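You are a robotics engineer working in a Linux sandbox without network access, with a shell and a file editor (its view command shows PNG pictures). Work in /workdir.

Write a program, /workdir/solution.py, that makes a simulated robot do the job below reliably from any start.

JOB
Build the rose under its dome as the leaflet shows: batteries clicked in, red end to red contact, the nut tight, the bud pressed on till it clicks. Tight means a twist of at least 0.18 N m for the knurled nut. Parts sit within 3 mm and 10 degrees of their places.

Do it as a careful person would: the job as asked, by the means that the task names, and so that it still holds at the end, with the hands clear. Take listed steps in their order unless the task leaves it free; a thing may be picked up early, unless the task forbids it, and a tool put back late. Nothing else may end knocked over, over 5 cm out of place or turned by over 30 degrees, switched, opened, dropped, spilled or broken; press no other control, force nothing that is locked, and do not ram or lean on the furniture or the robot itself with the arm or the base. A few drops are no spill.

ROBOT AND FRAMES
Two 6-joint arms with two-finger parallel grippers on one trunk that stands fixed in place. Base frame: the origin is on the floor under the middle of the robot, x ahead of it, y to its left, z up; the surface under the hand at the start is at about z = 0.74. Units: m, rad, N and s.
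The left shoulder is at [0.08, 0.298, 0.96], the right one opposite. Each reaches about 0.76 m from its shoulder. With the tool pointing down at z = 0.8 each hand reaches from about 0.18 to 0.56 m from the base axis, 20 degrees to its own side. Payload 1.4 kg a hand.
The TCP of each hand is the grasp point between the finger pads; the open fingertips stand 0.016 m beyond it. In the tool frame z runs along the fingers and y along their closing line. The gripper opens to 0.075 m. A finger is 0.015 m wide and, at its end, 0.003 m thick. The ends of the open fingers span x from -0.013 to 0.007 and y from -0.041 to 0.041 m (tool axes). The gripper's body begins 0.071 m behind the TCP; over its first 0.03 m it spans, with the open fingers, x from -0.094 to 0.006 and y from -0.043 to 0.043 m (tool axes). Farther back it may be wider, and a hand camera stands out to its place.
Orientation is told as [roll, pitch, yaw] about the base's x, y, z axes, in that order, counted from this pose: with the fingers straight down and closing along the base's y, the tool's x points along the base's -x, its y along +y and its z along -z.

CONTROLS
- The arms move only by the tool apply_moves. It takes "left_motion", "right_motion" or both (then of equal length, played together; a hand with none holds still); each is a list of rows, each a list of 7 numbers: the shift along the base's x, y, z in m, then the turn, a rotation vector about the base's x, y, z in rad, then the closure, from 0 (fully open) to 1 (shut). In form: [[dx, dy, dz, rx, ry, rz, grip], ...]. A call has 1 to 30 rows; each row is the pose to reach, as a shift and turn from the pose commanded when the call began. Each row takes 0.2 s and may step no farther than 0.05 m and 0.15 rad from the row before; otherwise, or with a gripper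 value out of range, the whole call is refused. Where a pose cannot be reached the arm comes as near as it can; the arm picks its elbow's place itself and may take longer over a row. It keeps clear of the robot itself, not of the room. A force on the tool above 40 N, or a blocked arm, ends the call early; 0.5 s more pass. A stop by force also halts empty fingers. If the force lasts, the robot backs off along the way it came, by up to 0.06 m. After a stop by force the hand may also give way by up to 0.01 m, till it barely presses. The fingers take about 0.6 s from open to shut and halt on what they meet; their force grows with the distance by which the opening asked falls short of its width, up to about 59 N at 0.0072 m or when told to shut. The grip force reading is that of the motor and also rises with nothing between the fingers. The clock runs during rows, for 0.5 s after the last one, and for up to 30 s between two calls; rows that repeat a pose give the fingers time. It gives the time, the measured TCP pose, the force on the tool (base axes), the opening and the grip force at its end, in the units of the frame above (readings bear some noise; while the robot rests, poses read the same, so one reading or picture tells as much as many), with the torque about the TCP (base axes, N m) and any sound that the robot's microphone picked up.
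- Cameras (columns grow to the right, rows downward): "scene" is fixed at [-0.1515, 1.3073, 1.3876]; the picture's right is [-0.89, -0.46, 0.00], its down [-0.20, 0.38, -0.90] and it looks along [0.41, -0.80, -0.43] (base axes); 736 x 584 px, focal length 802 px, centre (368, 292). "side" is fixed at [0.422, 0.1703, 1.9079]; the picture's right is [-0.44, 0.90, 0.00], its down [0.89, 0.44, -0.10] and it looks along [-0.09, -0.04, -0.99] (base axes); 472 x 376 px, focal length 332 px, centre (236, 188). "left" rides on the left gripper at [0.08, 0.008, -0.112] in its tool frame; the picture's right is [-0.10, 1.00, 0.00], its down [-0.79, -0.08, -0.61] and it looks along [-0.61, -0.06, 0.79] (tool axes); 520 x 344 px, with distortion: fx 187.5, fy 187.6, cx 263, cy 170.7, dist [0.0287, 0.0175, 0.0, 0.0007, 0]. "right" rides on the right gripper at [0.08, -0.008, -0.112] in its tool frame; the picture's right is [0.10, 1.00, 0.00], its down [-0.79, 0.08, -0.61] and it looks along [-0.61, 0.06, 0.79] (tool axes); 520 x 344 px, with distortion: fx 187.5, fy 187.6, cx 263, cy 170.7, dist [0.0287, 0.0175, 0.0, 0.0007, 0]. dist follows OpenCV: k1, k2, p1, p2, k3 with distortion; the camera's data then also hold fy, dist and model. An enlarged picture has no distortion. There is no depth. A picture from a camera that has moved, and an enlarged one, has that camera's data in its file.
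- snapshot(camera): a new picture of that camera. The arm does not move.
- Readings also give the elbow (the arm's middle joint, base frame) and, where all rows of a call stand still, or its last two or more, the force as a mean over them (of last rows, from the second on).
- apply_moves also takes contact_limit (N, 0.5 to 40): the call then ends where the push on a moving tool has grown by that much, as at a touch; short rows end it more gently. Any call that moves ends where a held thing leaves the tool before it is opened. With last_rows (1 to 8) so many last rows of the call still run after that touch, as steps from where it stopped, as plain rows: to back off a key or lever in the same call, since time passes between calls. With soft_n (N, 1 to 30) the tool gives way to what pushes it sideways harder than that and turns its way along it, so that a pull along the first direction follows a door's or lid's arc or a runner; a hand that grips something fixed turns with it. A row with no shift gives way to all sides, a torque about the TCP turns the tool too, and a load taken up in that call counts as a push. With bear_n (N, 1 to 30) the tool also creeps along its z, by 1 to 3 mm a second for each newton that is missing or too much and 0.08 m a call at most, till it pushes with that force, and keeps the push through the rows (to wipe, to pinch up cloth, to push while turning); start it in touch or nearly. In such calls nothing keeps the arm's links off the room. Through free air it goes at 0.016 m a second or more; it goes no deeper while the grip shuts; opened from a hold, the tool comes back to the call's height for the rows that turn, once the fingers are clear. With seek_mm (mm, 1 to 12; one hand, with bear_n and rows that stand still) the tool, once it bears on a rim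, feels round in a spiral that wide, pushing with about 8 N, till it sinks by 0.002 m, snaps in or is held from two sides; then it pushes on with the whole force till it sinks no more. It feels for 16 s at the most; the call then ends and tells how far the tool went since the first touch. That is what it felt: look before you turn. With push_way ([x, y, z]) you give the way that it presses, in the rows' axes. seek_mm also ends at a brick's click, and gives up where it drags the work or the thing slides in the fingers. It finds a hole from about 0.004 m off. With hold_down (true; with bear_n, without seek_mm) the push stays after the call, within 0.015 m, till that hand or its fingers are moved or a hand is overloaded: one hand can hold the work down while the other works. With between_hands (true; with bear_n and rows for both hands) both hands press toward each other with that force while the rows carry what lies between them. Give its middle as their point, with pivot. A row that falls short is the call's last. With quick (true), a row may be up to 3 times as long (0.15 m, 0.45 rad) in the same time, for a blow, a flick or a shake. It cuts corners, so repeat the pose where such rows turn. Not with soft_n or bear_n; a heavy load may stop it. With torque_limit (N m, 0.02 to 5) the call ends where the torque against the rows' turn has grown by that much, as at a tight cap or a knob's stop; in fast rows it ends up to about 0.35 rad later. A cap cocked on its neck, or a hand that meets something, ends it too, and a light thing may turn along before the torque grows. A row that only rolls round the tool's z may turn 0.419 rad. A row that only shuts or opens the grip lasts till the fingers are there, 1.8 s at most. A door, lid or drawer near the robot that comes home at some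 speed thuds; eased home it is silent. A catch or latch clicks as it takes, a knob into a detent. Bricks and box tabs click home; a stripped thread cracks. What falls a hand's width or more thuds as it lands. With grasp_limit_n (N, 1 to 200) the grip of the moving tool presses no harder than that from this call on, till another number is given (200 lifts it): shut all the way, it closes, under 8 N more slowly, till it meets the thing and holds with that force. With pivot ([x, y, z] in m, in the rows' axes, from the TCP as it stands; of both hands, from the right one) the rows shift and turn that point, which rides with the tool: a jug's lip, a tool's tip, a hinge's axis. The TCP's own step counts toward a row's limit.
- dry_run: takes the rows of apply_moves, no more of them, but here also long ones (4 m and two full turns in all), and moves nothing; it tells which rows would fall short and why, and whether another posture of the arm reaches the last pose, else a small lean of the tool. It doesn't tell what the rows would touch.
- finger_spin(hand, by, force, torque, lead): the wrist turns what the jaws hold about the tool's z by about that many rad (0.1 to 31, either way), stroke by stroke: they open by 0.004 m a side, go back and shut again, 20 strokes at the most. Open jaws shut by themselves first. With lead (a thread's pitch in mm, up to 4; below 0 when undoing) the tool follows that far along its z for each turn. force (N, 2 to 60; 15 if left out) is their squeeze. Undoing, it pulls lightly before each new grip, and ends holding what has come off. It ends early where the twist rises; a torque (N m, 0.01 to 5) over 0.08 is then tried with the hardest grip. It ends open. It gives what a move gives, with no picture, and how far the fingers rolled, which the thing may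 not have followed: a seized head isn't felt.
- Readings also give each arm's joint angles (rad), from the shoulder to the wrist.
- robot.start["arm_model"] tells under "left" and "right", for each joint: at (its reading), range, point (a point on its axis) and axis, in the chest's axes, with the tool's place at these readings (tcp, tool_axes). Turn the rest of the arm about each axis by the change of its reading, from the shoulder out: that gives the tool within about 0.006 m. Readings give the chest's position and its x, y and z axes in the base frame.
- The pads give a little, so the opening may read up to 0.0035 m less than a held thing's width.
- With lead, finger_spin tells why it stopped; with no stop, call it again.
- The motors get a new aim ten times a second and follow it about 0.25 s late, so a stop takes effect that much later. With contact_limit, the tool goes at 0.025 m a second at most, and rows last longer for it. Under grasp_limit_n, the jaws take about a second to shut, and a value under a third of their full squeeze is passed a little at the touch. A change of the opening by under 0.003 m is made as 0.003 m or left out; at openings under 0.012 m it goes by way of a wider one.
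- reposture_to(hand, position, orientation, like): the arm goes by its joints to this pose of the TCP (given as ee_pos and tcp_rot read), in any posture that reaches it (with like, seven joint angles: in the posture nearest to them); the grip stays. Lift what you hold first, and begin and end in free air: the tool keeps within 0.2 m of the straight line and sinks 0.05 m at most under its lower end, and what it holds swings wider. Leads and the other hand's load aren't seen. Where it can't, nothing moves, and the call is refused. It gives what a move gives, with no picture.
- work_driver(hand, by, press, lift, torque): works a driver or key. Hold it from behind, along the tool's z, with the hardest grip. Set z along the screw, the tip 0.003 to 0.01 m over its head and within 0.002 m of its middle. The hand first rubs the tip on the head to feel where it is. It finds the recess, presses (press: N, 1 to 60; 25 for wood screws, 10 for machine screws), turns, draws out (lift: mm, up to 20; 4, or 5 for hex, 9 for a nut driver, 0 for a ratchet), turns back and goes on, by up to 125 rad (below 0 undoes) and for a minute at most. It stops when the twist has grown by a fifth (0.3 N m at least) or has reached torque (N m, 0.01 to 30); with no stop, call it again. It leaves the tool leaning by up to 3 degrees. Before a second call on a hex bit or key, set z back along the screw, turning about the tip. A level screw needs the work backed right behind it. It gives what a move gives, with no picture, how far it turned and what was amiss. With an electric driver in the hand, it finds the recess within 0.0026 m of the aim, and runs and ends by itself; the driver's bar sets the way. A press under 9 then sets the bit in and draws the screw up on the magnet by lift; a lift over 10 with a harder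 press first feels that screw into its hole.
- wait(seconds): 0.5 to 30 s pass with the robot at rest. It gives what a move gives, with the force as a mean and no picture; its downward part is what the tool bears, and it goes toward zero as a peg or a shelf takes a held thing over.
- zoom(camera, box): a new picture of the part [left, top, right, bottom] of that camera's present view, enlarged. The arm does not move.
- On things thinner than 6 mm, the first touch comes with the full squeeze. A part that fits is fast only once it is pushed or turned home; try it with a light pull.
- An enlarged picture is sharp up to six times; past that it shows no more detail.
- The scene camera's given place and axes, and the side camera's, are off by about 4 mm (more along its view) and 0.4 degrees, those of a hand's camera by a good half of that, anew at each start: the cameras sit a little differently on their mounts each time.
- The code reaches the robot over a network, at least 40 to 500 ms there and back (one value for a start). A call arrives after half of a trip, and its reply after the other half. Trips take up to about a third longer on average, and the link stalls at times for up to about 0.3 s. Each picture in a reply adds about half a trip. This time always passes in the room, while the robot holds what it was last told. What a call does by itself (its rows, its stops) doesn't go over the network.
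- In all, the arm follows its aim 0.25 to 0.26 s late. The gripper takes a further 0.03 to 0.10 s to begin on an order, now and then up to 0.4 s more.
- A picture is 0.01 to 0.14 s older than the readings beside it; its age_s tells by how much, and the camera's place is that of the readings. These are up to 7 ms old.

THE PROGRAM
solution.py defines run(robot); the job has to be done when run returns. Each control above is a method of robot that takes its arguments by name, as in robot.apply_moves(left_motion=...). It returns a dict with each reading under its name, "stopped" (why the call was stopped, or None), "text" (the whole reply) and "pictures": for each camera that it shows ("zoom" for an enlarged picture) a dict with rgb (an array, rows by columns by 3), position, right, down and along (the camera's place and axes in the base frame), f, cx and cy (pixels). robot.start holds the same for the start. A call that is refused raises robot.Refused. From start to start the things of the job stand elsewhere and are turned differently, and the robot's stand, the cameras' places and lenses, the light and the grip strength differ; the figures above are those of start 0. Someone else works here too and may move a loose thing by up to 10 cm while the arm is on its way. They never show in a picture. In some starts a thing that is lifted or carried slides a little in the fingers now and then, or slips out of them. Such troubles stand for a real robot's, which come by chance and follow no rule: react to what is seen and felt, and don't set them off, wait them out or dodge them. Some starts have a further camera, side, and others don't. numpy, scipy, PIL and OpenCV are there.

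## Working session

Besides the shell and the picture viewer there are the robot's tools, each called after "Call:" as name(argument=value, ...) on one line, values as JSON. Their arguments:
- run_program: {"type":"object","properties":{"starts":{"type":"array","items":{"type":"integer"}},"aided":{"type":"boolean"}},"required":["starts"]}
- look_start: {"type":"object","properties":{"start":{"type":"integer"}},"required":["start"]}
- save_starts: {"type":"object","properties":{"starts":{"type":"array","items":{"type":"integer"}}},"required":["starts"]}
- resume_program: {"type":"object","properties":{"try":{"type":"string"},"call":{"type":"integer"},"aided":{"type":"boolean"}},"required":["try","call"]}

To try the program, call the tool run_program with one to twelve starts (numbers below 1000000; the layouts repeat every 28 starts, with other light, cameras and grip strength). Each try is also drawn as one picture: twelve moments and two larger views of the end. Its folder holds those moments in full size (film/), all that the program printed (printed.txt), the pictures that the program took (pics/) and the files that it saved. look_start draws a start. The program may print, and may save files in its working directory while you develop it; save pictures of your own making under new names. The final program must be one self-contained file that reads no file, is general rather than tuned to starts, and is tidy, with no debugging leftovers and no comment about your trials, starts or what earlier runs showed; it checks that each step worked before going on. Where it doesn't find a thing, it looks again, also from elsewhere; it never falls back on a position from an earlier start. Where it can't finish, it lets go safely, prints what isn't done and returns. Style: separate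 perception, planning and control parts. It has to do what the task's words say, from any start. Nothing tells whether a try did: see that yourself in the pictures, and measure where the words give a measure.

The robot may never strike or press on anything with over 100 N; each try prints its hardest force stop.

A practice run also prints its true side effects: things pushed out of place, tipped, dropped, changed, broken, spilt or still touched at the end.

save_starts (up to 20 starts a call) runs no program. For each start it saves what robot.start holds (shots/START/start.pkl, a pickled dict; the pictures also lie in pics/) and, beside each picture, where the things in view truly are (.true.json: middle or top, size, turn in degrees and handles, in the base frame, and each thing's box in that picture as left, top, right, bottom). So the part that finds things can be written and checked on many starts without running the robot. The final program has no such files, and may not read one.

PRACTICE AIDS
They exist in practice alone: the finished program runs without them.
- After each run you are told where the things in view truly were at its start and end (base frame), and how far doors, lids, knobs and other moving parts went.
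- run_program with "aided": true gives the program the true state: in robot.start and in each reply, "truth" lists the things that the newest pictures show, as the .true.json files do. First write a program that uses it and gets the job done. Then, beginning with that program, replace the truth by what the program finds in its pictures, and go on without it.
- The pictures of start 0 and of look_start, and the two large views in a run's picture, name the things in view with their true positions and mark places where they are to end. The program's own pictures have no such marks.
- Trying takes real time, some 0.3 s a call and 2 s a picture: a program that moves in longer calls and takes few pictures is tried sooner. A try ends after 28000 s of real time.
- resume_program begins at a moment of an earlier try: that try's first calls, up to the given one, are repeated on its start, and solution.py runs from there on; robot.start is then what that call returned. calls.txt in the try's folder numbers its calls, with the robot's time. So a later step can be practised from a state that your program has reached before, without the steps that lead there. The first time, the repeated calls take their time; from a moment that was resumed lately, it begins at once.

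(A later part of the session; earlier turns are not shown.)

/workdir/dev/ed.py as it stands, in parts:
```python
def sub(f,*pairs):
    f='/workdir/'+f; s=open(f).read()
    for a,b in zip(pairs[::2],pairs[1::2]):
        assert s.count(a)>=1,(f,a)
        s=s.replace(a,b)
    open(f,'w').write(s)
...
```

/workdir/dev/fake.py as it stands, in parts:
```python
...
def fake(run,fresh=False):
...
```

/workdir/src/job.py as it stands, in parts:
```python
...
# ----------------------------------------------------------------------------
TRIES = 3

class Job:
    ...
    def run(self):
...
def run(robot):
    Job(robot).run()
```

```bash
cd /workdir; cat src/fitter.py src/scout.py
```

```text
import re
from contextlib import suppress
import numpy as np
from scipy.special import expit
from geometry import *
from shapes import *
from control import *
from planner import *
from sight import *
from skills import *

# ----------------------------------------------------------------------------
# Putting a held part in its seat.
# ----------------------------------------------------------------------------
SNAP_FORCES, MOST_GIVE = (16, 21), 0.1
CLICKS = re.compile("snap|click")


class Groping:
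    """Where a hole may lie against where it was seen, given the places at which the part did not go in."""

    SPOTS = np.stack(np.meshgrid(*[np.linspace(-4, 4, 25)] * 2, [0]), -1).reshape(-1, 3) * MM

    def __init__(self, play):
        self.finds = lambda offsets: expit((play - np.linalg.norm(offsets, axis=-1)) / (0.25 * MM))
        self.chances = (1 + (self.SPOTS ** 2).sum(1) / (1.5 * MM) ** 2) ** -2.5

    def failed(self, offset):
        self.chances *= 1 - 0.85 * self.finds(self.SPOTS - offset * (1, 1, 0))

    def best(self):
        return self.SPOTS[(self.finds(self.SPOTS[:, None] - self.SPOTS) @ self.chances).argmax()]


def snap(rig, hand, goal):
    """Presses down at the goal, harder if need be and if the arm is stiff enough; tells whether a click was heard."""
    rig.heard = ""
    for force in SNAP_FORCES:
        if not CLICKS.search(rig.heard) and rig.arms[hand].give(-force * UP) < MOST_GIVE:
            with suppress(Trouble):
                pressed = rig.press(hand, goal(), -force * UP)
                note("snap", force, pressed[:3, 3], rig.heard, rig.arms[hand].give(-force * UP))  # dev
    return bool(CLICKS.search(rig.heard))


def press_home(hands, thing, move):
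    """Presses a part that lies on its seat home with the fingertips."""
    rig, sight, hand, arm, planned = hands.rig, hands.sight, move.hand, hands.arms[move.hand], thing.top
    hands.reach(hand, arm.eased(shifted(move.tool, 0.025 * UP)), move.grasp.width)
    hands.watch(hand, marks_on(thing))
    views = sight.pictures(hand, marks_on(thing), box(thing.top, thing.kind.mesh.radius + 0.015), 2)
    look = sight.examine(views, {**neighbour_doubts(hands.bench, thing.holder, thing.middle), thing: loose(thing.kind, MM, 2 * DEG)})
    note("before press", look, thing)  # dev
    if look.agreement(thing) < POSSIBLE:
        raise Trouble(f"the {thing.kind.name} is not seen on its seat")
    goal = look.adopt().correction(arm) @ shifted(move.tool, thing.top - planned)
    rig.glide(hand, shifted(goal, 7 * MM * UP))
    rig.trim(hand, shifted(goal, 7 * MM * UP), FINGERTIP * UP, 1.5 * MM)
    rig.glide(hand, shifted(goal, -MM * UP))
    note("on top", difference(arm.pose, goal))  # dev
    thing.clicked = snap(rig, hand, lambda: shifted(goal, min(0, arm.pose[2, 3] - goal[2, 3]) * UP))
    hands.let_go(hand, thing, move.grasp.width and 20 * MM)


class Insertion:
    """One try at seating the part that a hand holds; offsets count from the seat, in the axes of what takes it."""

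    def __init__(self, hands, thing, step, target, move):
        self.hands, self.rig, self.sight = hands, hands.rig, hands.sight
        self.thing, self.step, self.target, self.move = thing, step, target, move
        self.arm, self.hand = thing.holder, move.hand
        self.base = hands.bench.of(BASE)[0]
        self.seat = inverse(self.base.pose @ target.place) @ move.part
        self.socket, self.aside = target.pose, np.zeros(3)
        points = apply(move.part, thing.kind.mesh.points)
        self.foot = apply(inverse(move.part), points[points[:, 2] < points[:, 2].min() + MM].mean(0))

    @property
    def tip(self):
        return apply(self.thing.local, self.foot)

    @property
    def offset(self):
        """Where the part's foot is against its seat."""
        return apply(inverse(self.socket) @ self.arm.pose, self.tip) - apply(self.seat, self.foot)

    def at_height(self, height):
        """The tool's pose with the part's foot so high over the seat; the part stays upright though its socket leans."""
        part = self.socket @ shifted(self.seat, self.aside + height * UP)
        foot = pose(apply(part, self.foot))
        upright = foot @ pose(matrix=rotation(np.cross(self.socket[:3, 2], UP))) @ inverse(foot) @ part
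        return self.arm.eased(upright @ inverse(self.thing.local), self.tip)

    def pictures(self, seat):
        marks = marks_on(self.thing, 0.025)
        return self.sight.pictures(self.hand, marks, np.vstack([box(marks.mean(0), 0.03), marks, box(seat, 0.01)]), 2)

    def aim(self):
        """Looks at the part over its seat."""
        seat = apply(self.target.pose @ self.seat, self.foot)
        doubts = {**neighbour_doubts(self.hands.bench, self.target, seat), self.thing: loose(self.thing.kind, 1.5 * MM, 3 * DEG)}
        look = self.sight.locate(self.pictures(seat), self.thing, doubts, swung(self.thing))
        note("aim", look, self.thing, self.target)  # dev
        if look.agreement(self.thing) < POSSIBLE:
            raise Trouble(f"the {self.thing.kind.name} is not seen in the fingers")
        if look.agreement(self.base) < POSSIBLE and self.target is self.base:
            raise Missing(self.base)
        look.adopt()
        self.socket = look.correction(self.arm) @ self.target.pose

    def hover(self):
        over = self.step.sighting
        self.rig.glide(self.hand, self.at_height(over))
        self.hands.watch(self.hand, marks_on(self.thing, 0.025))
        for _ in range(3):
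            self.aim()
            note("hover", self.offset)  # dev
            if np.linalg.norm(self.offset[:2]) < 3 * MM and turn_angles(self.arm.pose, self.at_height(over)) < 4 * DEG:
                return
            self.rig.glide(self.hand, self.at_height(over))

    def enter(self):
        """Lowers the part until it is in the mouth."""
        step, groping = self.step, Groping(self.step.play)
        for attempt in range(10):
            self.aside = groping.best()
            over = self.at_height(step.mouth + 3 * MM)
            self.rig.glide(self.hand, over)
            self.rig.trim(self.hand, over, self.tip, max(0.8 * step.play, MM))
            start = self.offset
            self.rig.glide(self.hand, self.at_height(step.inside - 4 * MM), speed=0.06)
            note("lowered", self.aside, start, self.offset, step.mouth)  # dev
            if self.offset[2] > step.inside:
                self.rig.press(self.hand, self.arm.pose, -5 * UP)
                note("pushed", self.offset, self.rig.heard)  # dev
            if self.offset[2] < step.inside:
                self.aside = self.offset * (1, 1, 0)
                return
            groping.failed((start + self.aside) / 2)
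            self.rig.glide(self.hand, self.at_height(step.sighting))
            self.aim()
        raise Trouble(f"the {step.name} does not go in")

    def lower(self):
        self.rig.glide(self.hand, self.at_height(self.move.release - 2 * MM), speed=0.15)
        note("down", self.offset, self.move.release)  # dev
        if self.offset[2] > self.move.release + 2.5 * MM:
            self.rig.press(self.hand, self.arm.pose, -5 * UP)
            note("pushed", self.offset)  # dev

    def release(self):
        """Lets the part go; it stays as high as it is if its step has leeway for that."""
        self.thing.place = self.target.place @ self.seat
        height = 0 if self.thing.clicked else np.clip(self.offset[2], 0, self.step.leeway)
        self.thing.put_on(self.target, self.target.pose @ shifted(self.seat, height * UP))
        self.hands.let_go(self.hand, self.thing, self.move.opening)

    def run(self):
        self.hands.reach(self.hand, self.at_height(self.step.entry))
        try:
            self.hover()
            self.enter()
            if self.step.clicks and self.move.release < 3 * MM:
                self.thing.clicked = snap(self.rig, self.hand, lambda: self.at_height(self.offset[2]))
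            elif self.thing.kind is not NUT:
                self.lower()
        except Trouble:
            self.rig.glide(self.hand, self.at_height(self.step.entry))
            raise
        self.release()


class Covering(Insertion):
    """The dome hangs far below the fingers, must pass the rose, and is not centred by its groove."""

    def pictures(self, seat):
        marks = marks_on(self.thing)
        return self.sight.pictures(self.hand, marks, np.vstack([marks, box(seat, 0.08)[[0, 1, 3, 4]]]), 3)

    def steer(self, height):
        """Moves the dome to a height and makes up for its miss in the moves to come; tells how far aside it is."""
        self.rig.glide(self.hand, self.at_height(height), speed=0.15)
        miss = self.offset - height * UP
        note("steer", height, self.aside, miss)  # dev
        self.aside -= 0.6 * np.clip(miss, -4 * MM, 4 * MM)
        return np.linalg.norm(miss[:2])

    def hover(self):
        self.hands.post(OTHER[self.hand], marks_on(self.base) + 0.06 * UP, [self.sight.eye("scene")])
        self.aim()
        for height in (self.step.entry - 8 * MM, 0.11, 0.07, 0.025):
            for _ in range(3):
                if self.steer(height) < 4.5 * MM:
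                    break
        self.aim()

    def enter(self):
        """Lets the dome down in short stages until it hangs in the middle of its groove."""
        height, last = 15 * MM, 1.5 * MM
        for attempt in range(25):
            aside = self.steer(height)
            if height == last and self.offset[2] < self.step.inside and aside < (1.2 + 0.04 * attempt) * MM:
                return
            if self.offset[2] > max(height + 3 * MM, self.step.mouth - MM) and height < self.step.mouth:
                height = 15 * MM
                self.steer(height)
                self.aim()
            elif aside < 2.4 * MM:
                height = max(last, height - 5.5 * MM)
        raise Trouble("the dome does not go into its groove")

    def lower(self):
        pass
import numpy as np
from geometry import *
from kinematics import *
from shapes import *
from spotting import *
from bench import *
from control import *
from sight import *
from skills import *
from survey import *

# ----------------------------------------------------------------------------
# Noticing that things have moved, and finding them again.
# ----------------------------------------------------------------------------
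STRAY = 0.14


class Scout:
    def __init__(self, hands):
        self.hands, self.rig, self.bench, self.sight = hands, hands.rig, hands.bench, hands.sight
        self.cameras, self.shown = self.sight.cameras, {}

    def colour_shares(self, view, thing):
        """How surely each point on a thing shows in its own colour; nan where it is hidden."""
        mesh = thing.kind.mesh
        points, faces = mesh.scatter(max(3 * MM, mesh.radius / 20))
        solid = mesh.colours[faces] != GLASS
        points, colours = apply(thing.pose, points[solid]), mesh.colours[faces[solid]]
        clear = view.shows(points) & ~meets(view, points, [other.shape for other in self.bench.things], 3 * MM)[0]
        shares = view.palette(view.sample(view.project(points)[None])[0])[np.arange(len(points)), colours]
        return np.where(clear, shares, np.nan)

    def moved_things(self):
        """The loose things that have lost their colour in a fixed camera's picture since they last showed in it."""
        view, moved = self.cameras.take("scene"), []
        for thing in self.bench.things:
            if thing.holder is None and thing.kind is not LEAFLET:
                shares = self.colour_shares(view, thing)
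                place, before = self.shown.get(thing, (thing.middle, shares))
                if np.linalg.norm(place - thing.middle) > 4 * MM:
                    place, before = thing.middle, shares
                both = np.isfinite(shares + before)
                if before[both].sum() > max(4, 0.2 * np.nansum(before)) and shares[both].sum() < 0.55 * before[both].sum():
                    note("moved", thing.kind.name, "%.1f %.1f" % (before[both].sum(), shares[both].sum()))  # dev
                    moved.append(thing)
                self.shown[thing] = place, np.where(np.isfinite(shares), shares, before)
        return moved

    def empty_hands(self):
        return [hand for hand in HANDS if not self.hands.load(hand)]

    def views_round(self, marks, points, count):
        """Pictures of these points from so many lookouts of each empty hand, and from the fixed cameras."""
        views = []
        for hand in self.empty_hands():
            self.hands.rise(hand)
            self.hands.park(hand)
        for hand in self.empty_hands():
            for _ in range(count):
                if self.hands.post(hand, marks, [view.pose[:3, 3] for view in views], -0.1):
                    views += filter(None, [self.cameras.enlarge(hand, points)])
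            self.hands.park(hand)
        return views + list(filter(None, [self.cameras.enlarge(camera, points) for camera in self.cameras.fixed]))

    def views_of_bench(self, swing):
        """The first round of pictures again, with the arms swung aside by this angle."""
        views = []
        for hand in self.empty_hands():
            for posture in SURVEY_POSTURES + swing * np.eye(6)[0]:
                if self.hands.travel(hand, posture):
                    views += self.cameras.beyond_fingers(hand)
            self.hands.park(hand)
        return views + [view for camera in self.cameras.fixed for view in self.cameras.tiles(camera, BENCH, 2.6)]

    def take_in(self, views, low, high):
        """Brings the bench up to date with what these views show of a stretch of it."""
        bench, bases = self.bench, self.bench.of(BASE)
        self.cameras.calibration.pin(views)
        before = list(bench.things)
        bench.drop_unseen(views, low, high)
        chart = Chart(views, low, high)
        bench.find_flat_things(chart)
        bench.find_tall_things(chart)
        bench.find_small_parts(chart)
        for thing in bench.of(BASE) + bench.of(CALYX):
            if thing not in before:
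                thing.pose = spun_to_marks(thing.kind, thing.pose, best_views(views, thing.middle, thing.kind.mesh.radius, 8))
        for old in bases:
            for new in bench.of(BASE):
                old.pose = new.pose
                bench.things.remove(new)
            bench.things.append(old)
        for thing in bench.things:  # dev
            if thing not in before:  # dev
                note("found", thing.kind.name, "%.2f" % thing.agreement, thing.middle, thing.kind.unrest(thing.pose) / DEG + 1)  # dev

    def search(self, kind, spot=None):
        """Looks round a spot, then over the whole bench, until no thing of this kind is missing; tells whether none is."""
        if spot is not None:
            spot = np.r_[spot[:2], TABLE_HEIGHT + 0.01]
            marks = spot + np.stack(np.meshgrid(*[np.linspace(-0.07, 0.07, 5)] * 2, [0]), -1).reshape(-1, 3)
            reach = STRAY + (kind.mesh.radius if kind in UPRIGHT else 0)
            points = np.vstack([box(spot, reach)[[0, 1, 3, 4]], spot + 2 * kind.mesh.middle])
            self.take_in(self.views_round(marks, points, 3), spot[:2] - reach, spot[:2] + reach)
        for swing in (0.0, 0.15):
            if self.bench.lacks(kind):
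                self.take_in(self.views_of_bench(swing), BENCH_LOW, BENCH_HIGH)
        return not self.bench.lacks(kind)

    def lies_elsewhere(self, thing):
        """Whether one more loose thing of a built-in part's kind turns up on the bench."""
        self.bench.things.remove(thing)
        try:
            return self.search(thing.kind, thing.middle)
        finally:
            self.bench.things.append(thing)
```

```bash
cd /workdir; cat dev/fake.py dev/devjob.py dev/harness.py dev/ed.py dev/looks.py
```

```text
"""dev: a kinematic stand-in for the robot, to find slips of the pen"""
from devjob import *
import devjob
class Fake:
    class Refused(Exception): pass
    def __init__(s,H):
        s.H=H; s.n=0; s.t=0.; s.cmd={h:a.command.copy() for h,a in H.arms.items()}; s.w={h:a.width for h,a in H.arms.items()}; s.pics=0; s.start=None
    def reply(s,**k):
        s.n+=1; r={'t':s.t,'text':'','stopped':None,**k}
        for h in HANDS:
            T=s.cmd[h]; q=CHAINS[h].solve(T); assert np.isfinite(q).all(),'unreachable'
            r.update({h+'_ee_pos':T[:3,3].tolist(),h+'_tcp_rot':Rotation.from_matrix(T[:3,:3]@TOOL_DOWN).as_euler('xyz').tolist(),h+'_joint angles':np.insert(q,2,0).tolist(),h+'_width':s.w[h],h+'_grip_force':0,h+'_force':[0,0,0],h+'_torque':[0,0,0]})
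        return r
    def apply_moves(s,**kw):
        for h in HANDS:
            rows=kw.get(h+'_motion')
            if rows:
                R=np.array(rows); assert len(R)<=30 and np.isfinite(R).all(); P=np.array([nudged(s.cmd[h],r[:6]) for r in np.vstack([np.zeros(7),R])])
                k=3 if kw.get('quick') else 1
                assert np.linalg.norm(np.diff(P[:,:3,3],axis=0),axis=1).max()<=.05*k,'step'
                if turn_angles(P[1:],P[:-1]).max()>.15*k: print('turn',turn_angles(P[1:],P[:-1]).max())
                s.cmd[h]=P[-1]; s.w[h]=(1-R[-1,6])*.075 if R[-1,6]<1 else (s.w[h] if s.H.load(h) else getattr(s,'want',0)); n=len(R)
        s.t+=.2*n+.7; return s.reply()
    def reposture_to(s,**kw): return s.reply()
    def picture(s,camera):
        s.pics+=1; s.t+=.4; return {**s.P[camera],'rgb':np.full_like(s.P[camera]['rgb'],120)}
    def snapshot(s,camera): return s.reply(pictures={camera:s.picture(camera)})
    def zoom(s,camera,box): return s.reply(pictures={'zoom':s.picture(camera)})
def fake(run,fresh=False):
    os.makedirs('/workdir/tmp/fake/looks',exist_ok=True); os.chdir('/workdir/tmp/fake'); f=f'/workdir/tmp/lay/J{run}.pkl'
    if fresh or not os.path.exists(f):
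        R=Replay(run); J=Job(R); J.rig.robot=None; pickle.dump((J,R.start['pictures']),open(f,'wb'))
    J,P=pickle.load(open(f,'rb')); F=Fake(J.hands); F.P=P; J.rig.robot=F; STATE['rig']=J.rig; open('notes.txt','w')
    Look.agreement=lambda s,t:.9; devjob.show=lambda *a:None; devjob.save=lambda *a:None
    import control
    if control.SAG.any(): control.FRICTION*=1e-3; control.FRICTION_BY_LOAD*=0; control.SAG*=0; control.SAG_BY_LOAD*=0; control.JOINT_STIFFNESS*=100
    import fitter; fitter.snap=lambda *a:True; Screwing.run=lambda s:note('stroke',s.best_stroke()[2]/DEG+1); Scout.moved_things=lambda s:[]
    def take2(s,hand,thing,grasp): s.rig.robot.want=grasp.width; s.rig.shut(hand); return True
    Hands.take=take2
    def examine(s,views,doubts,reaches=None,guesses=None):
        class F: sightings=[]
        return Look(F,{t:Link(t.local) for t in doubts},{st:Link(st.tool) for st in s.rig.stances().values()})
    Sight.examine=examine; Sight.pictures=lambda *a:[]
    return J
if __name__=='__main__':
    for run in sys.argv[1:]:
        t=time.time(); J=fake(run); J.run(); print(run,'%.0fs'%(time.time()-t),'robot %.0fs'%J.rig.robot.t)
"""dev: notes with overlays, checkpoints"""
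from draw import *
import job
from job import *
STATE={'rig':None,'n':0,'dir':'.'}
os.makedirs('looks',exist_ok=True) if os.getcwd().startswith('/workdir/runs') else None
def fmt(x):
    if isinstance(x,np.ndarray) and x.shape==(6,): return dfmt(x)
    if isinstance(x,np.ndarray): return str((x*1e3).round(1))
    if isinstance(x,(float,np.floating)): return '%.1f'%(x*1e3) if abs(x)<.3 else '%.1f'%x
    return str(x)
def dfmt(d): return '[%.1f %.1f %.1f %.0fdeg]'%(*d[:3]*1e3,np.linalg.norm(d[3:])/DEG)
def show(look,title):
    ims=[]
    for v in {s[0]:0 for s in look.fit.sightings}:
        out=[o for o in look.fit.outlines if o.view is v]; k=480/v.size[0]
        im=cv2.resize(v.rgb[:,:,::-1],None,fx=k,fy=k,interpolation=cv2.INTER_AREA); im=(255*(im/255.)**0.7).astype(np.uint8)
        for o in out:
            for p,m in zip(v.pixels(apply(o.placement(),o.points))[::2],o.matched[::2]): cv2.circle(im,tuple(np.round(((p+.5)*k-.5)*8).astype(int)),5,(255,255,0) if m>.5 else (255,0,255),-1,cv2.LINE_AA,3)
        im=np.ascontiguousarray(im[::-1,::-1] if v.camera in HANDS else im[30:-30]); cv2.putText(im,title,(3,14),0,.45,(0,0,0),3); cv2.putText(im,title,(3,14),0,.45,(255,255,255),1); ims.append(im)
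    for i,im in enumerate(ims): cv2.imwrite(f"{STATE['dir']}/looks/{STATE['rig'].robot.n:04d}_{STATE['n']:03d}_{i}.jpg",im)
    STATE['n']+=1
def note(*words):
    rig=STATE['rig']; out=[]; look=None
    for w in words:
        if isinstance(w,Look): look=w
        elif isinstance(w,Thing) and look: L=look.links[w]; out.append(f'{w.kind.name} {look.agreement(w):.2f} d{dfmt(difference(L.pose@pose(w.kind.mesh.middle),L.expected@pose(w.kind.mesh.middle)))}')
        else: out.append(fmt(w))
    if look: out.append('/'.join(v.camera[:2] for v in {s[0]:0 for s in look.fit.sightings}))
    if look: show(look,f'{rig.robot.n} '+' '.join(o.split(' d[')[0] for o in out))
    line=f"[{rig.robot.n}] "+' '.join(out)
    with open(STATE['dir']+'/notes.txt','a') as f: f.write(' '.join(line.split())+'\n')
def save(obj,rig,name):
    robot=rig.robot; rig.robot=None; pickle.dump(obj,open(f"{STATE['dir']}/ck_{robot.n:04d}_{name}.pkl",'wb')); rig.robot=robot
def checkpoint(J,step):
    note('=====',step.name,'t=%.0f'%getattr(J.rig.robot,'t',0)); save(J,J.rig,step.name.replace(' ',''))
import bench as B
B.print=lambda *a:note(*[str(x) for x in a]) if STATE['rig'] else None
for m in list(sys.modules.values()):
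    if '/workdir/src' in str(getattr(m,'__file__','')): m.note=note; m.checkpoint=checkpoint
def restore(run,call): return pickle.load(open(glob.glob(f'{path_of(run)}/ck_{call:04d}_*')[0],'rb'))
def begin(robot):
    J=Job(Recorder(robot)); STATE['rig']=J.rig; save(J,J.rig,'start'); return J
def resume(robot,run,call):
    J=restore(run,call); J.rig.robot=Recorder(robot,call); STATE['rig']=J.rig; return J
def offline():
    os.makedirs('/workdir/tmp/off/looks',exist_ok=True); STATE['dir']='/workdir/tmp/off'; open('/workdir/tmp/off/notes.txt','w')
    for f in glob.glob('/workdir/tmp/off/looks/*')+glob.glob('/workdir/tmp/off/ck*'): os.remove(f)
def again(run,call):
    """offline: the state at a checkpoint, with the recorded replies to come"""
    J=restore(run,call); J.rig.robot=Replay(run,call); STATE['rig']=J.rig; offline(); return J
"""dev: record and replay"""
import sys; sys.path.insert(0,'/workdir/src')
import pickle,time,os,glob,cv2,traceback
import numpy as np
np.set_printoptions(precision=4,suppress=True,linewidth=200)
import copyreg,shapes,colours
copyreg.pickle(shapes.Kind,lambda k:k.name.upper().replace(' ','_'))
copyreg.pickle(colours.Palette,lambda p:(colours.Palette,(p.tint,)))
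def strip(r): return {k:({c:{a:b for a,b in p.items() if a!='rgb'} for c,p in v.items()} if k=='pictures' else v) for k,v in r.items()}
class Recorder:
    def __init__(s,robot,first=0):
        s.r=robot; s.start=robot.start; s.Refused=robot.Refused; s.n=first; s.t=0; s.f=open('replies.pkl','wb'); pickle.dump((first,'start',{},strip(robot.start)),s.f)
    def __getattr__(s,name):
        if name.startswith('__'): raise AttributeError(name)
        def call(**kw):
            try: r=getattr(s.r,name)(**kw)
            except s.Refused as e:
                s.n+=1; pickle.dump((s.n,name,kw,{'refused':str(e)}),s.f); s.f.flush(); raise
            s.n+=1; s.t=r.get('t',s.t); pickle.dump((s.n,name,kw,strip(r)),s.f); s.f.flush(); return r
        return call
def records(run):
    out=[]
    with open(f'{run}/replies.pkl','rb') as f:
        while True:
            try: out.append(pickle.load(f))
            except EOFError: return out
def path_of(run): return run if run.startswith('/') else sorted(glob.glob(f'/workdir/runs/{run}*'))[-1]
def picture_files(run,log):
    calls=[n for n,name,kw,r in log[1:] if r.get('pictures')]
    files=sorted((f for f in glob.glob(run+'/pics/*.png') if not os.path.basename(f).startswith('000_')),key=lambda f:int(os.path.basename(f).split('_')[0]))
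    if len(files)!=len(calls): print('pictures',len(files),'calls',len(calls))
    return dict(zip(calls[::-1],files[::-1]))
class End(BaseException): pass
class Replay:
    class Refused(Exception): pass
    def __init__(s,run,after=None):
        s.t=0; s.run=path_of(run); s.log=records(s.run); s.files=picture_files(s.run,s.log); s.i=0 if after is None else after-s.log[0][0]; s.n=s.log[s.i][0]; s.start=s.full(s.log[s.i]); s.base=s.log[0][0]
    def full(s,rec):
        n,name,kw,r=rec
        for c,p in (r.get('pictures') or {}).items():
            f=s.files.get(n,f'{s.run}/pics/000_{c}.png')
            if os.path.exists(f): r={**r,'pictures':{**r['pictures'],c:{**p,'rgb':cv2.imread(f)[:,:,::-1].copy()}}}
        return r
    def __getattr__(s,name):
        if name.startswith('__'): raise AttributeError(name)
        def call(**kw):
            s.i+=1
            if s.i>=len(s.log): raise End('end of record')
            rec=s.log[s.i]; s.n=rec[0]
            if rec[1]!=name or rec[2].get('camera')!=kw.get('camera'): raise End(f'call {rec[0]}: recorded {rec[1]} {rec[2].get("camera")}, asked {name} {kw.get("camera")}')
            if 'refused' in rec[3]: raise s.Refused(rec[3]['refused'])
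            return s.full(rec)
        return call
def sub(f,*pairs):
    f='/workdir/'+f; s=open(f).read()
    for a,b in zip(pairs[::2],pairs[1::2]):
        assert s.count(a)>=1,(f,a)
        s=s.replace(a,b)
    open(f,'w').write(s)
def cut(f,a,b,new=''):
    """replace from a up to (not including) b"""
    f='/workdir/'+f; s=open(f).read(); i=s.index(a); j=s.index(b,i+1) if b else len(s); open(f,'w').write(s[:i]+new+s[j:])
"""looks.py RUN first last [cols]"""
from draw import *
r=path_of(sys.argv[1]); a,b=int(sys.argv[2]),int(sys.argv[3]); F=[f for f in sorted(glob.glob(r+'/looks/*.jpg')) if a<=int(os.path.basename(f)[:4])<=b]
print(len(F)); cv2.imwrite('/workdir/tmp/a.jpg',montage(F[:24],int(sys.argv[4]) if len(sys.argv)>4 else 4,None),[1,85])
```

```bash
cd /workdir; export OMP_NUM_THREADS=1; python3 - <<'E'
import sys; sys.path.insert(0,'dev')
from ed import *
sub('src/job.py','TRIES = 3','TRIES = 7')
sub('dev/fake.py',"""os.makedirs('/workdir/tmp/fake/looks',exist_ok=True); os.chdir('/workdir/tmp/fake');""","""os.makedirs(f'/workdir/tmp/fake/{run}/looks',exist_ok=True); os.chdir(f'/workdir/tmp/fake/{run}');""",
"t=time.time(); J=fake(run); J.run();","t=time.time(); J=fake(run); job.TRIES=2; J.run();")
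E
ls runs | tr '\n' ' '; ls tmp/lay; cat > dev/runs.txt <<'E'
011_start0 011_start1 024_start2 012_start3 024_start4 025_start5 025_start6 012_start7 012_start8 026_start9 026_start10 012_start11 015_start12 027_start13 012_start14 012_start15 027_start16 027_start17 027_start18 028_start19 028_start20 028_start21 028_start22 029_start23 029_start24 029_start25 029_start26
E
rm -f tmp/lay/*.pkl; rm -rf tmp/fake; mkdir -p tmp/fake; cat > dev/sweep.sh <<'E'
#!/bin/bash
cd /workdir/dev; export OMP_NUM_THREADS=1
L="${@:-$(cat runs.txt)}"
echo $L | tr ' ' '\n' | xargs -P2 -I{} sh -c 'timeout 900 python3 fake.py {} > ../tmp/fake/{}.out 2>&1'
for r in $L; do grep -v "stands under" ../tmp/fake/$r.out | tail -4 | cut -c1-170; done
E
chmod +x dev/sweep.sh; (dev/sweep.sh > tmp/sweep.txt 2>&1 &) ; grep -n -A14 "PLAN dome" runs/029_start23/notes.txt | head -5; grep -B8 -A3 TROUBLE runs/029_start23/notes.txt | cut -c1-170; echo; grep -B22 -A12 TROUBLE runs/029_start26/notes.txt | cut -c1-170
```

```text
003_start0 004_start0 005_start0 006_start0 006_start28 007_start0 008_start0 009_start0 009_start1 009_start2 009_start4 009_start5 009_start6 011_start0 011_start1 012_start11 012_start14 012_start15 012_start3 012_start7 012_start8 013_start2 013_start8 014_start2 014_start8 015_start10 015_start12 015_start8 015_start9 016_start2 016_start8 017_start2 018_start2 019_start2 020_start2 021_start2 022_start2 023_start2 024_start2 024_start4 025_start5 025_start6 026_start10 026_start9 027_start13 027_start16 027_start17 027_start18 028_start19 028_start20 028_start21 028_start22 029_start23 029_start24 029_start25 029_start26 J012_start8.pkl
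45:[198] PLAN dome right 0.5 50.9
46-[201] before pick dome 0.75 d[-0.2 -1.1 -0.2 0deg] ri/le
47-[202] at grasp [ 0.5 -0.2 0.8] elbow 1.79
48-[203] shut 22.8 55.7
49-[206] hold dome 0.73 d[-1.4 -0.4 -0.3 0deg] ri/le
[221] steer 9.5 [-1.5 3.1 -0.1] [ 0.5 -0.6 -1.6]
[222] steer 4.0 [-1.8 3.4 0.8] [-0.7 0.3 0.3]
[223] steer 1.5 [-1.4 3.3 0.6] [-0.5 3.1 2.1]
[224] steer 1.5 [-1. 1.4 -0.6] [0.1 0.5 0.1]
[230] raw [ 0.8 -2.6 0.5]
[230] CHECK dome 0.78 d[0.8 -2.6 0.5 0deg] base 0.75 d[0.5 -0.3 -0.0 1deg] [ 0.8 -2.6 0.5] 0 ri/sc/le
[244] raw [ 0.8 -2.4 0.4]
[244] CHECK dome 0.75 d[0.8 -2.4 0.4 0deg] base 0.74 d[-0.5 0.1 0.0 0deg] [ 0.8 -2.4 0.4] 0 le/le/ri/ri/sc/si
[244] TROUBLE it is not in its seat
[245] PLAN dome left 0.4 41.2
[248] before pick dome 0.78 d[-0.6 0.8 -0.3 0deg] le/sc
[249] at grasp [-0.8 -0.2 -0.8] elbow 1.18

[124] raw [ 0.1 -0.2 0.1]
[124] CHECK stem 0.91 d[0.1 -0.2 0.1 0deg] base 0.77 d[-0.1 -0.3 -0.1 0deg] [ 0.1 -0.2 0.1] 0 ri/sc/si
[124] ===== stem t=102
[125] PLAN bud right 2.4 33.1
[128] before pick bud 0.75 d[0.2 0.4 -1.3 1deg] ri/sc
[129] at grasp [ 0.7 -0.6 0.9] elbow 1.13
[130] shut 15.1 57.3
[133] hold bud 0.72 d[-0.7 -0.1 -1.9 1deg] ri/sc
[133] seat 0.4 61.5 3.1
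[140] aim bud 0.80 d[0.6 -0.1 -0.9 0deg] stem 0.87 d[-0.1 -0.0 0.2 0deg] ri/le/si
[140] hover [-2.5 -1.4 23.7]
[142] lowered [0. 0. 0.] [-0.3 -0.4 8.7] [ 0.2 -0.5 0.9] 5.0
[143] down [ 0.6 -0.1 0.3] 3.1
[148] raw [ 0.4 -0.1 0.2]
[148] CHECK bud 0.89 d[0.4 -0.1 -0.0 0deg] stem 0.86 d[-0.1 0.2 -0.0 0deg] [ 0.4 -0.1 0. ] 0 ri/le/si
[148] poke right 0.0 21.0
[152] before press bud 0.87 d[-0.0 -0.1 0.3 0deg] ri/le/sc
[154] on top [-0.7 -0.0 0.7 0deg]
[156] snap 16 [ 508. -338.9 920.9] 61.6
[158] snap 21 [ 507.2 -338.6 919. ] 78.6
[163] raw [ 0.1 -1. -1.1]
[163] CHECK bud 0.89 d[-0.3 -0.8 -1.7 3deg] stem 0.89 d[0.2 0.3 -0.1 1deg] [ 0.1 -1. -1.1] 3 ri/le/sc
[163] TROUBLE it does not click
[167] raw [ 0.1 -1. -1.1]
[167] CHECK bud 0.88 d[0.0 0.0 0.1 0deg] stem 0.89 d[-0.1 -0.1 -0.0 0deg] [ 0.1 -1. -1.1] 3 le/ri/sc
[167] poke right 0.0 21.0
[171] before press bud 0.88 d[0.1 0.0 -0.2 0deg] ri/le/sc
[173] on top [1.2 -0.2 0.1 0deg]
[175] snap 16 [ 506.9 -342.4 921.8] snap 61.8
[180] raw [0.1 0. 0.1]
[180] CHECK bud 0.88 d[-0.2 1.0 1.4 3deg] stem 0.89 d[1.1 1.3 0.2 2deg] [0.1 0. 0.1] 0 ri/le/sc
[180] ===== bud t=168
[181] PLAN dome right 0.3 41.0
[184] before pick dome 0.79 d[0.3 0.2 -0.3 0deg] ri/sc
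[185] at grasp [-1.5 0.2 -0.4] elbow 0.96
```

```bash
cd /workdir; cat src/control.py src/sight.py
```

```text
import numpy as np
from scipy.spatial.transform import Rotation
from geometry import *
from kinematics import *
from armmodel import *
from robotshape import *

# ----------------------------------------------------------------------------
# CONTROL: rows for the arms, with their errors and their friction made up for.
# ----------------------------------------------------------------------------
FRICTION, FRICTION_BY_LOAD = np.array([[3.6, 1.5, 6.0, 4.3, 4.8, 4.5], [0, 1.15, 0, 0, 8.0, 0]]) * 1e-3
SAG, SAG_BY_LOAD = np.array([[-0.4, 0.8, -2.5, 1.8, 0, 0], [0, -0.28, 0, 0, -3.0, 0]]) * 1e-3
ROW_SHIFT, ROW_TURN, ROW_JOINT = 0.044, 0.13, 0.25
MOST_ROWS = 30
LEANS = np.array([np.eye(4)] + [turn(axis, angle * DEG) for angle in (0.5, 1, 2, 3, 4.5, 6, 8)
                                for axis in [UP, -UP, *[(np.cos(way), np.sin(way), 0) for way in np.arange(12) * 30 * DEG]]])


class Trouble(Exception):
    """A step did not go as planned."""


class Stance:
    """How an arm stands at rest: its readings, how far they lag the command, and its opening."""

    def __init__(self, model, joints, lag, width):
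        self.model, self.joints, self.lag, self.width = model, joints, lag, width

    @property
    def true_joints(self):
        return self.joints + self.model.joint_errors(self.joints, self.lag)

    @property
    def tool(self):
        return self.model.tool(self.joints, self.lag)


class Arm:
    """What is known of one arm and what it was last told."""

    def __init__(self, model, reply):
        self.model, self.hand, self.chain = model, model.hand, model.chain
        self.command, self.command_known = read_tool(reply, self.hand), False
        self.closure, self.weight = 0.0, 0.0
        self.read(reply)

    def read(self, reply):
        self.reading = list(reply[self.hand + "_joint angles"])
        joints = read_joints(reply, self.hand)
        lag = np.nan_to_num(self.chain.solve(self.command) - joints)
        self.stance = Stance(self.model, joints, lag, reply[self.hand + "_width"])

    @property
    def pose(self):
        return self.stance.tool

    @property
    def joints(self):
        return self.stance.true_joints

    @property
    def width(self):
        return self.stance.width

    def opening(self, width):
        """Sets the opening for the rows to come."""
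        self.closure = float(np.clip(1 - width / FULL_OPENING, 0, 1))

    def lags(self, joints, push):
        """How far the joints lag while the tool pushes with this force, and how much more as they move."""
        weight = self.model.weight_torques(joints)
        pushing = self.chain.jacobian(joints)[:3].T @ (push + self.weight * UP)
        return SAG + SAG_BY_LOAD * weight + pushing / JOINT_STIFFNESS, FRICTION + FRICTION_BY_LOAD * abs(weight - pushing)

    def commands(self, path, pushes=None):
        """Poses to command so that the true joints pass these angles in turn, with the tool pushing so."""
        before, poses = self.joints, []
        standing, friction = self.lags(before, np.zeros(3))
        drag = np.clip((self.stance.lag - standing) / friction, -1, 1)
        for joints, push in zip(path, np.broadcast_to(0.0 if pushes is None else pushes, (len(path), 3))):
            drag = np.clip(drag + (joints - before) / 0.002, -1, 1)
            standing, friction = self.lags(joints, push)
            lag = standing + drag * friction
            readings = joints - self.model.joint_errors(joints - self.model.values[self.model.ZERO], lag)
            poses.append(self.chain.forward(readings + lag))
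            before = joints
        return poses

    def give(self, push):
        """How far the command has to lie beyond the tool for it to push so."""
        return np.linalg.norm(difference(self.commands([self.joints], push)[0], self.command)[:3])

    def paced(self, path, speed):
        """The joint angles for each row along a path from where the arm stands; speed 1 is the fastest."""
        corners = np.vstack([self.joints, path])
        parts = np.ceil(abs(np.diff(corners, axis=0)).max(1) / 0.03 + 1e-9).astype(int)
        dense = np.vstack([np.linspace(a, b, n, endpoint=False) for a, b, n in zip(corners, corners[1:], parts)]
                          + [corners[-1]])
        tools = self.chain.forward(dense)
        steps = np.max([np.linalg.norm(np.diff(tools[:, :3, 3], axis=0), axis=1) / ROW_SHIFT,
                        turn_angles(tools[1:], tools[:-1]) / ROW_TURN,
                        abs(np.diff(dense, axis=0)).max(1) / ROW_JOINT], 0)
        way = np.r_[0, np.cumsum(steps + 1e-9)] / speed
        shares = np.r_[0.5, np.ones(max(0, int(np.ceil(way[-1] - 1.5)))), 0.65, 0.3, 0.1]
        marks = np.cumsum(shares) / shares.sum() * way[-1]
        return np.column_stack([np.interp(marks, way, angles) for angles in dense.T])

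    def within_limits(self, poses):
        """These commands, with more put in where a row would be too long."""
        rows = [self.command]
        for goal in poses:
            step = difference(goal, rows[-1])
            parts = int(max(np.linalg.norm(step[:3]) / 0.049, np.linalg.norm(step[3:]) / 0.147)) + 1
            rows += [*between(rows[-1], goal, parts + 1)[1:-1], goal] if parts > 1 else [goal]
        return rows[1:]

    def eased(self, tool, pivot=FINGERTIP * UP):
        """The pose, leant about a point in its frame by as little as brings it within reach."""
        centre = pose(apply(tool, pivot))
        tools = centre @ LEANS @ inverse(centre) @ tool
        return tools[np.argmax(self.model.slack(self.model.solve(tools)) > 0.01)]

    def line(self, tools):
        """The joint angles on straight lines from where the tool is through these poses."""
        corners = [self.pose, *tools]
        path = self.model.solve(np.vstack([between(a, b, 9)[1:] for a, b in zip(corners, corners[1:])]))
        if self.model.slack(path).min() < -0.01:
            raise Trouble(f"the {self.hand} arm cannot reach there")
        return path


class Rig:
    """The robot's controls."""

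    def __init__(self, robot, models):
        self.robot, self.reply = robot, robot.start
        self.arms = {hand: Arm(models[hand], robot.start) for hand in HANDS}
        self.heard = ""

    def call(self, name, **arguments):
        try:
            self.reply = getattr(self.robot, name)(**arguments)
        except self.robot.Refused as refusal:
            raise Trouble(str(refusal))
        self.heard += str(self.reply.get("heard", ""))
        return self.reply

    def read(self, hands):
        for hand in hands:
            self.arms[hand].read(self.reply)

    def stances(self):
        return {hand: arm.stance for hand, arm in self.arms.items()}

    def play(self, poses, opening=None, **options):
        """Commands these poses for each hand, a row each; the fingers go to the opening once the hand is under way."""
        poses = {hand: self.arms[hand].within_limits(goals) for hand, goals in poses.items()}
        count = max(map(len, poses.values()))
        for first in range(0, count, MOST_ROWS):
            motions, ends = {}, {}
            for hand, row_poses in poses.items():
                arm = self.arms[hand]
                rows = motions[hand + "_motion"] = []
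                for row in range(first, min(count, first + MOST_ROWS)):
                    ends[hand] = row_poses[min(row, len(row_poses) - 1)]
                    if opening is not None and row == min(4, count // 2):
                        arm.opening(opening)
                    rows.append([*map(float, difference(ends[hand], arm.command)), arm.closure])
            stopped = self.call("apply_moves", **motions, **options)["stopped"]
            for hand in poses:
                arm = self.arms[hand]
                arm.command = read_tool(self.reply, hand) if stopped else ends[hand]
                arm.command_known &= not stopped
            self.read(poses)
            if stopped:
                raise Trouble(stopped)

    def regain(self, hand):
        """Makes the commanded pose known again; only in free air."""
        arm = self.arms[hand]
        if not arm.command_known:
            angles = Rotation.from_matrix(arm.command[:3, :3] @ TOOL_DOWN).as_euler("xyz")
            self.call("reposture_to", hand=hand, position=arm.command[:3, 3].tolist(), orientation=angles.tolist(),
                      like=arm.reading)
            arm.command_known = True
            self.read([hand])

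    def follow(self, paths, speed=1.0, opening=None):
        """Moves the hands along paths of true joint angles."""
        self.play({hand: self.arms[hand].commands(self.arms[hand].paced(path, speed)) for hand, path in paths.items()}, opening)

    def glide(self, hand, *tools, speed=0.3):
        """Moves the tool in straight lines through these poses."""
        self.follow({hand: self.arms[hand].line(tools)}, speed)

    def trim(self, hand, goal, point, within):
        """Corrects the tool until this point in its frame lies where it would at the goal."""
        arm, aim = self.arms[hand], goal
        for _ in range(3):
            miss = apply(goal, point) - apply(arm.pose, point)
            if np.linalg.norm(miss * (1, 1, 0.5)) < within:
                return
            self.glide(hand, aim)
            aim = shifted(aim, 0.6 * (apply(goal, point) - apply(arm.pose, point)))

    def press(self, hand, goal, force):
        """Goes to a pose, pushes there with this force and eases off; gives the tool's pose at the height of the push."""
        arm = self.arms[hand]
        joints, rows = arm.line([goal])[-1], int(np.linalg.norm(force) / 4) + 2
        ramp = np.r_[np.linspace(0, 1, rows + 1)[1:], 1][:, None] * force
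        self.play({hand: arm.commands(np.r_[np.linspace(arm.joints, joints, rows + 1)[1:], [joints]], ramp)})
        pressed = arm.pose
        self.play({hand: arm.commands([arm.joints] * (rows // 2), np.linspace(force, 0 * force, rows // 2 + 1)[1:])})
        return pressed

    def unload(self, hand):
        """Stops making up for the weight of what the hand has set down."""
        arm = self.arms[hand]
        if arm.weight:
            self.play({hand: arm.commands([arm.joints] * 2, [arm.weight / 2 * -UP, arm.weight * -UP])})
            arm.weight = 0.0

    def open_to(self, hand, width):
        self.play({hand: [self.arms[hand].command]}, width)

    def shut(self, hand, force=200):
        self.arms[hand].closure = 1.0
        self.play({hand: [self.arms[hand].command]}, grasp_limit_n=force)
import copy
import itertools
import numpy as np
from geometry import *
from kinematics import *
from shapes import *
from robotshape import *
from fitting import *
from spotting import *
from bench import *
from control import *
from cameras import *

# ----------------------------------------------------------------------------
# Close looks: parts, what they go into and the hands, all fitted to the same pictures.
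# ----------------------------------------------------------------------------
WIDE = (5 * MM, 2.5 * MM, 1.3 * MM, 0.8 * MM)
NARROW = (2 * MM, 1.2 * MM, 0.8 * MM)
CERTAIN, LIKELY, POSSIBLE = 0.68, 0.52, 0.42
STANDING = spread([2 * MM, 2 * MM, 0.3 * MM], [3e-3, 3e-3, 2 * DEG])
SEATED = spread([0.25 * MM, 0.25 * MM, 0.4 * MM], [1.2 * DEG, 1.2 * DEG, 2.5 * DEG])


def loose(kind, shift=4 * MM, angle=8 * DEG):
    return free_link(kind, np.eye(4), shift, angle).covariance


def built_doubts(thing):
    """The doubts about a built-in part and all that carries it."""
    return {thing: STANDING} if thing.holder is None else {**built_doubts(thing.holder), thing: SEATED}


def neighbour_doubts(bench, holder, spot):
    """The doubts about what carries a part, and about the other parts that it carries near this spot."""
    return {**built_doubts(holder), **{thing: SEATED for thing in bench.things
                                       if thing.holder is holder and np.linalg.norm(thing.middle - spot) < 0.035}}


def marks_on(thing, below=np.inf):
    """A few points spread over a thing, up to this height over its lowest."""
    points = apply(thing.pose, thing.kind.mesh.scatter(4 * MM)[0])
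    points = points[points[:, 2] < points[:, 2].min() + below]
    return points[::len(points) // 30 + 1]


def swung(thing):
    """Poses in the hand to which a part may have swung between the fingertips."""
    tips = pose((FINGERTIP - 4 * MM) * UP)
    return [tips @ at(pitch=angle) @ inverse(tips) @ thing.local for angle in ((4, -4, 9, -9) if thing.kind is DOME else (12, -12))]


def box(centre, radius):
    return centre + radius * np.vstack([np.eye(3), -np.eye(3)])


class Look:
    """The outcome of a fit; nothing changes until it is adopted."""

    def __init__(self, fit, links, tools):
        self.fit, self.links, self.tools = fit, links, tools

    def agreement(self, thing):
        share, count = self.fit.agreement(self.links[thing])
        return share * min(1, count / 25)

    def adopt(self):
        for thing, link in self.links.items():
            thing.local = link.pose
        return self

    def correction(self, arm):
        """What turns a pose among the things into the pose that this arm has to be sent to."""
        stance = next(stance for stance in self.tools if stance.model is arm.model)
        return stance.tool @ inverse(self.tools[stance].pose)


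class Sight:
    def __init__(self, rig, cameras, bench):
        self.rig, self.cameras, self.bench = rig, cameras, bench

    def eye(self, camera):
        return self.cameras.lens(camera).pose[:3, 3]

    def worth(self, lens, marks, eyes, stances):
        """How much a camera adds to the views of these marks that were had from these other places."""
        middle = marks.mean(0)
        way = lens.pose[:3, 3] - middle
        clear = lens.inside(lens.project(marks), 8) & (way @ lens.pose[:3, 2] < 0)
        if not clear.any():
            return 0.0
        others = [thing.shape for thing in self.bench.things if np.linalg.norm(thing.middle - middle) > 0.03]
        clear &= ~meets(lens, marks, others + robot_shapes(stances), 5 * MM)[0]
        crossing = min((np.linalg.norm(np.cross(unit(way), unit(eye - middle))) for eye in eyes), default=1)
        return min(1, lens.focal * SHARPEST_ZOOM * MM / np.linalg.norm(way) / 2.5) * clear.mean() * crossing

    def witnesses(self, main, marks):
        """The other cameras with their worth, the best first."""
        worths = {camera: self.worth(self.cameras.lens(camera), marks, [self.eye(main)], self.rig.stances())
                  for camera in self.cameras.lenses if camera != main}
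        return sorted(worths.items(), key=lambda entry: -entry[1])

    def worth_from(self, hand, joints, marks, eyes):
        """The worth that this hand's camera would have at another posture."""
        model = self.rig.arms[hand].model
        stances = {**self.rig.stances(), hand: Stance(model, joints - model.values[model.ZERO], np.zeros(6), 0.02)}
        lens = copy.copy(self.cameras.lens(hand))
        lens.links = [Link(model.forward(joints) @ model.camera_in_tool)]
        return self.worth(lens, marks, eyes, stances)

    def pictures(self, main, marks, points, more=1):
        """Enlarged pictures that hold these points, from the main camera and those that add most on the marks."""
        cameras = [main] + [camera for camera, worth in self.witnesses(main, marks)[:more] if worth > 0.12]
        views = [self.cameras.enlarge(camera, points) for camera in cameras]
        return [view for view in views if view]

    def examine(self, views, doubts, reaches=WIDE, guesses=None):
        """Fits these things, each within its doubt of where it is on its holder, or of a guess at that."""
        tools = self.cameras.calibration.place(views)
        links = {thing: Link((guesses or {}).get(thing, thing.local), doubt) for thing, doubt in doubts.items()}

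        def chain(holder, view):
            if holder is None:
                return []
            if not isinstance(holder, Thing):
                return [tools[view.stances[holder.hand]]]
            return chain(holder.holder, view) + [links.get(holder) or Link(holder.local)]

        middle = np.mean([thing.middle for thing in doubts], 0)
        sightings = [(view, thing.kind.mesh, chain(thing, view)) for view in views for thing in doubts]
        sightings += [(view, fingers_shape(stance.width), [tools[stance]]) for view in views for stance in view.stances.values()
                      if np.linalg.norm(stance.tool[:3, 3] - middle) < 0.25]
        scenery = {view: self.bench.scenery(middle, *doubts) + robot_shapes(view.stances, False) for view in views}
        return Look(Fit(sightings, scenery.get).solve(reaches), links, tools)

    def locate(self, views, thing, doubts, guesses=()):
        """As examine; if the thing is not surely where it is expected, these guesses and the poses near it are tried."""

        def trials():
            yield from guesses
            holder = thing.pose @ inverse(thing.local)
            for found in itertools.islice(nearby_poses(thing.kind, thing.pose, views, self.bench.scenery(thing.middle, thing)), 5):
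                yield inverse(holder) @ found

        best = self.examine(views, doubts)
        merit = best.agreement(thing) + 0.04
        for guess in trials() if merit < CERTAIN + 0.04 else ():
            look = self.examine(views, {**doubts, thing: loose(thing.kind)}, WIDE, {thing: guess})
            if look.agreement(thing) > merit:
                best, merit = look, look.agreement(thing)
                if merit > CERTAIN + 0.08:
                    break
        return best
```

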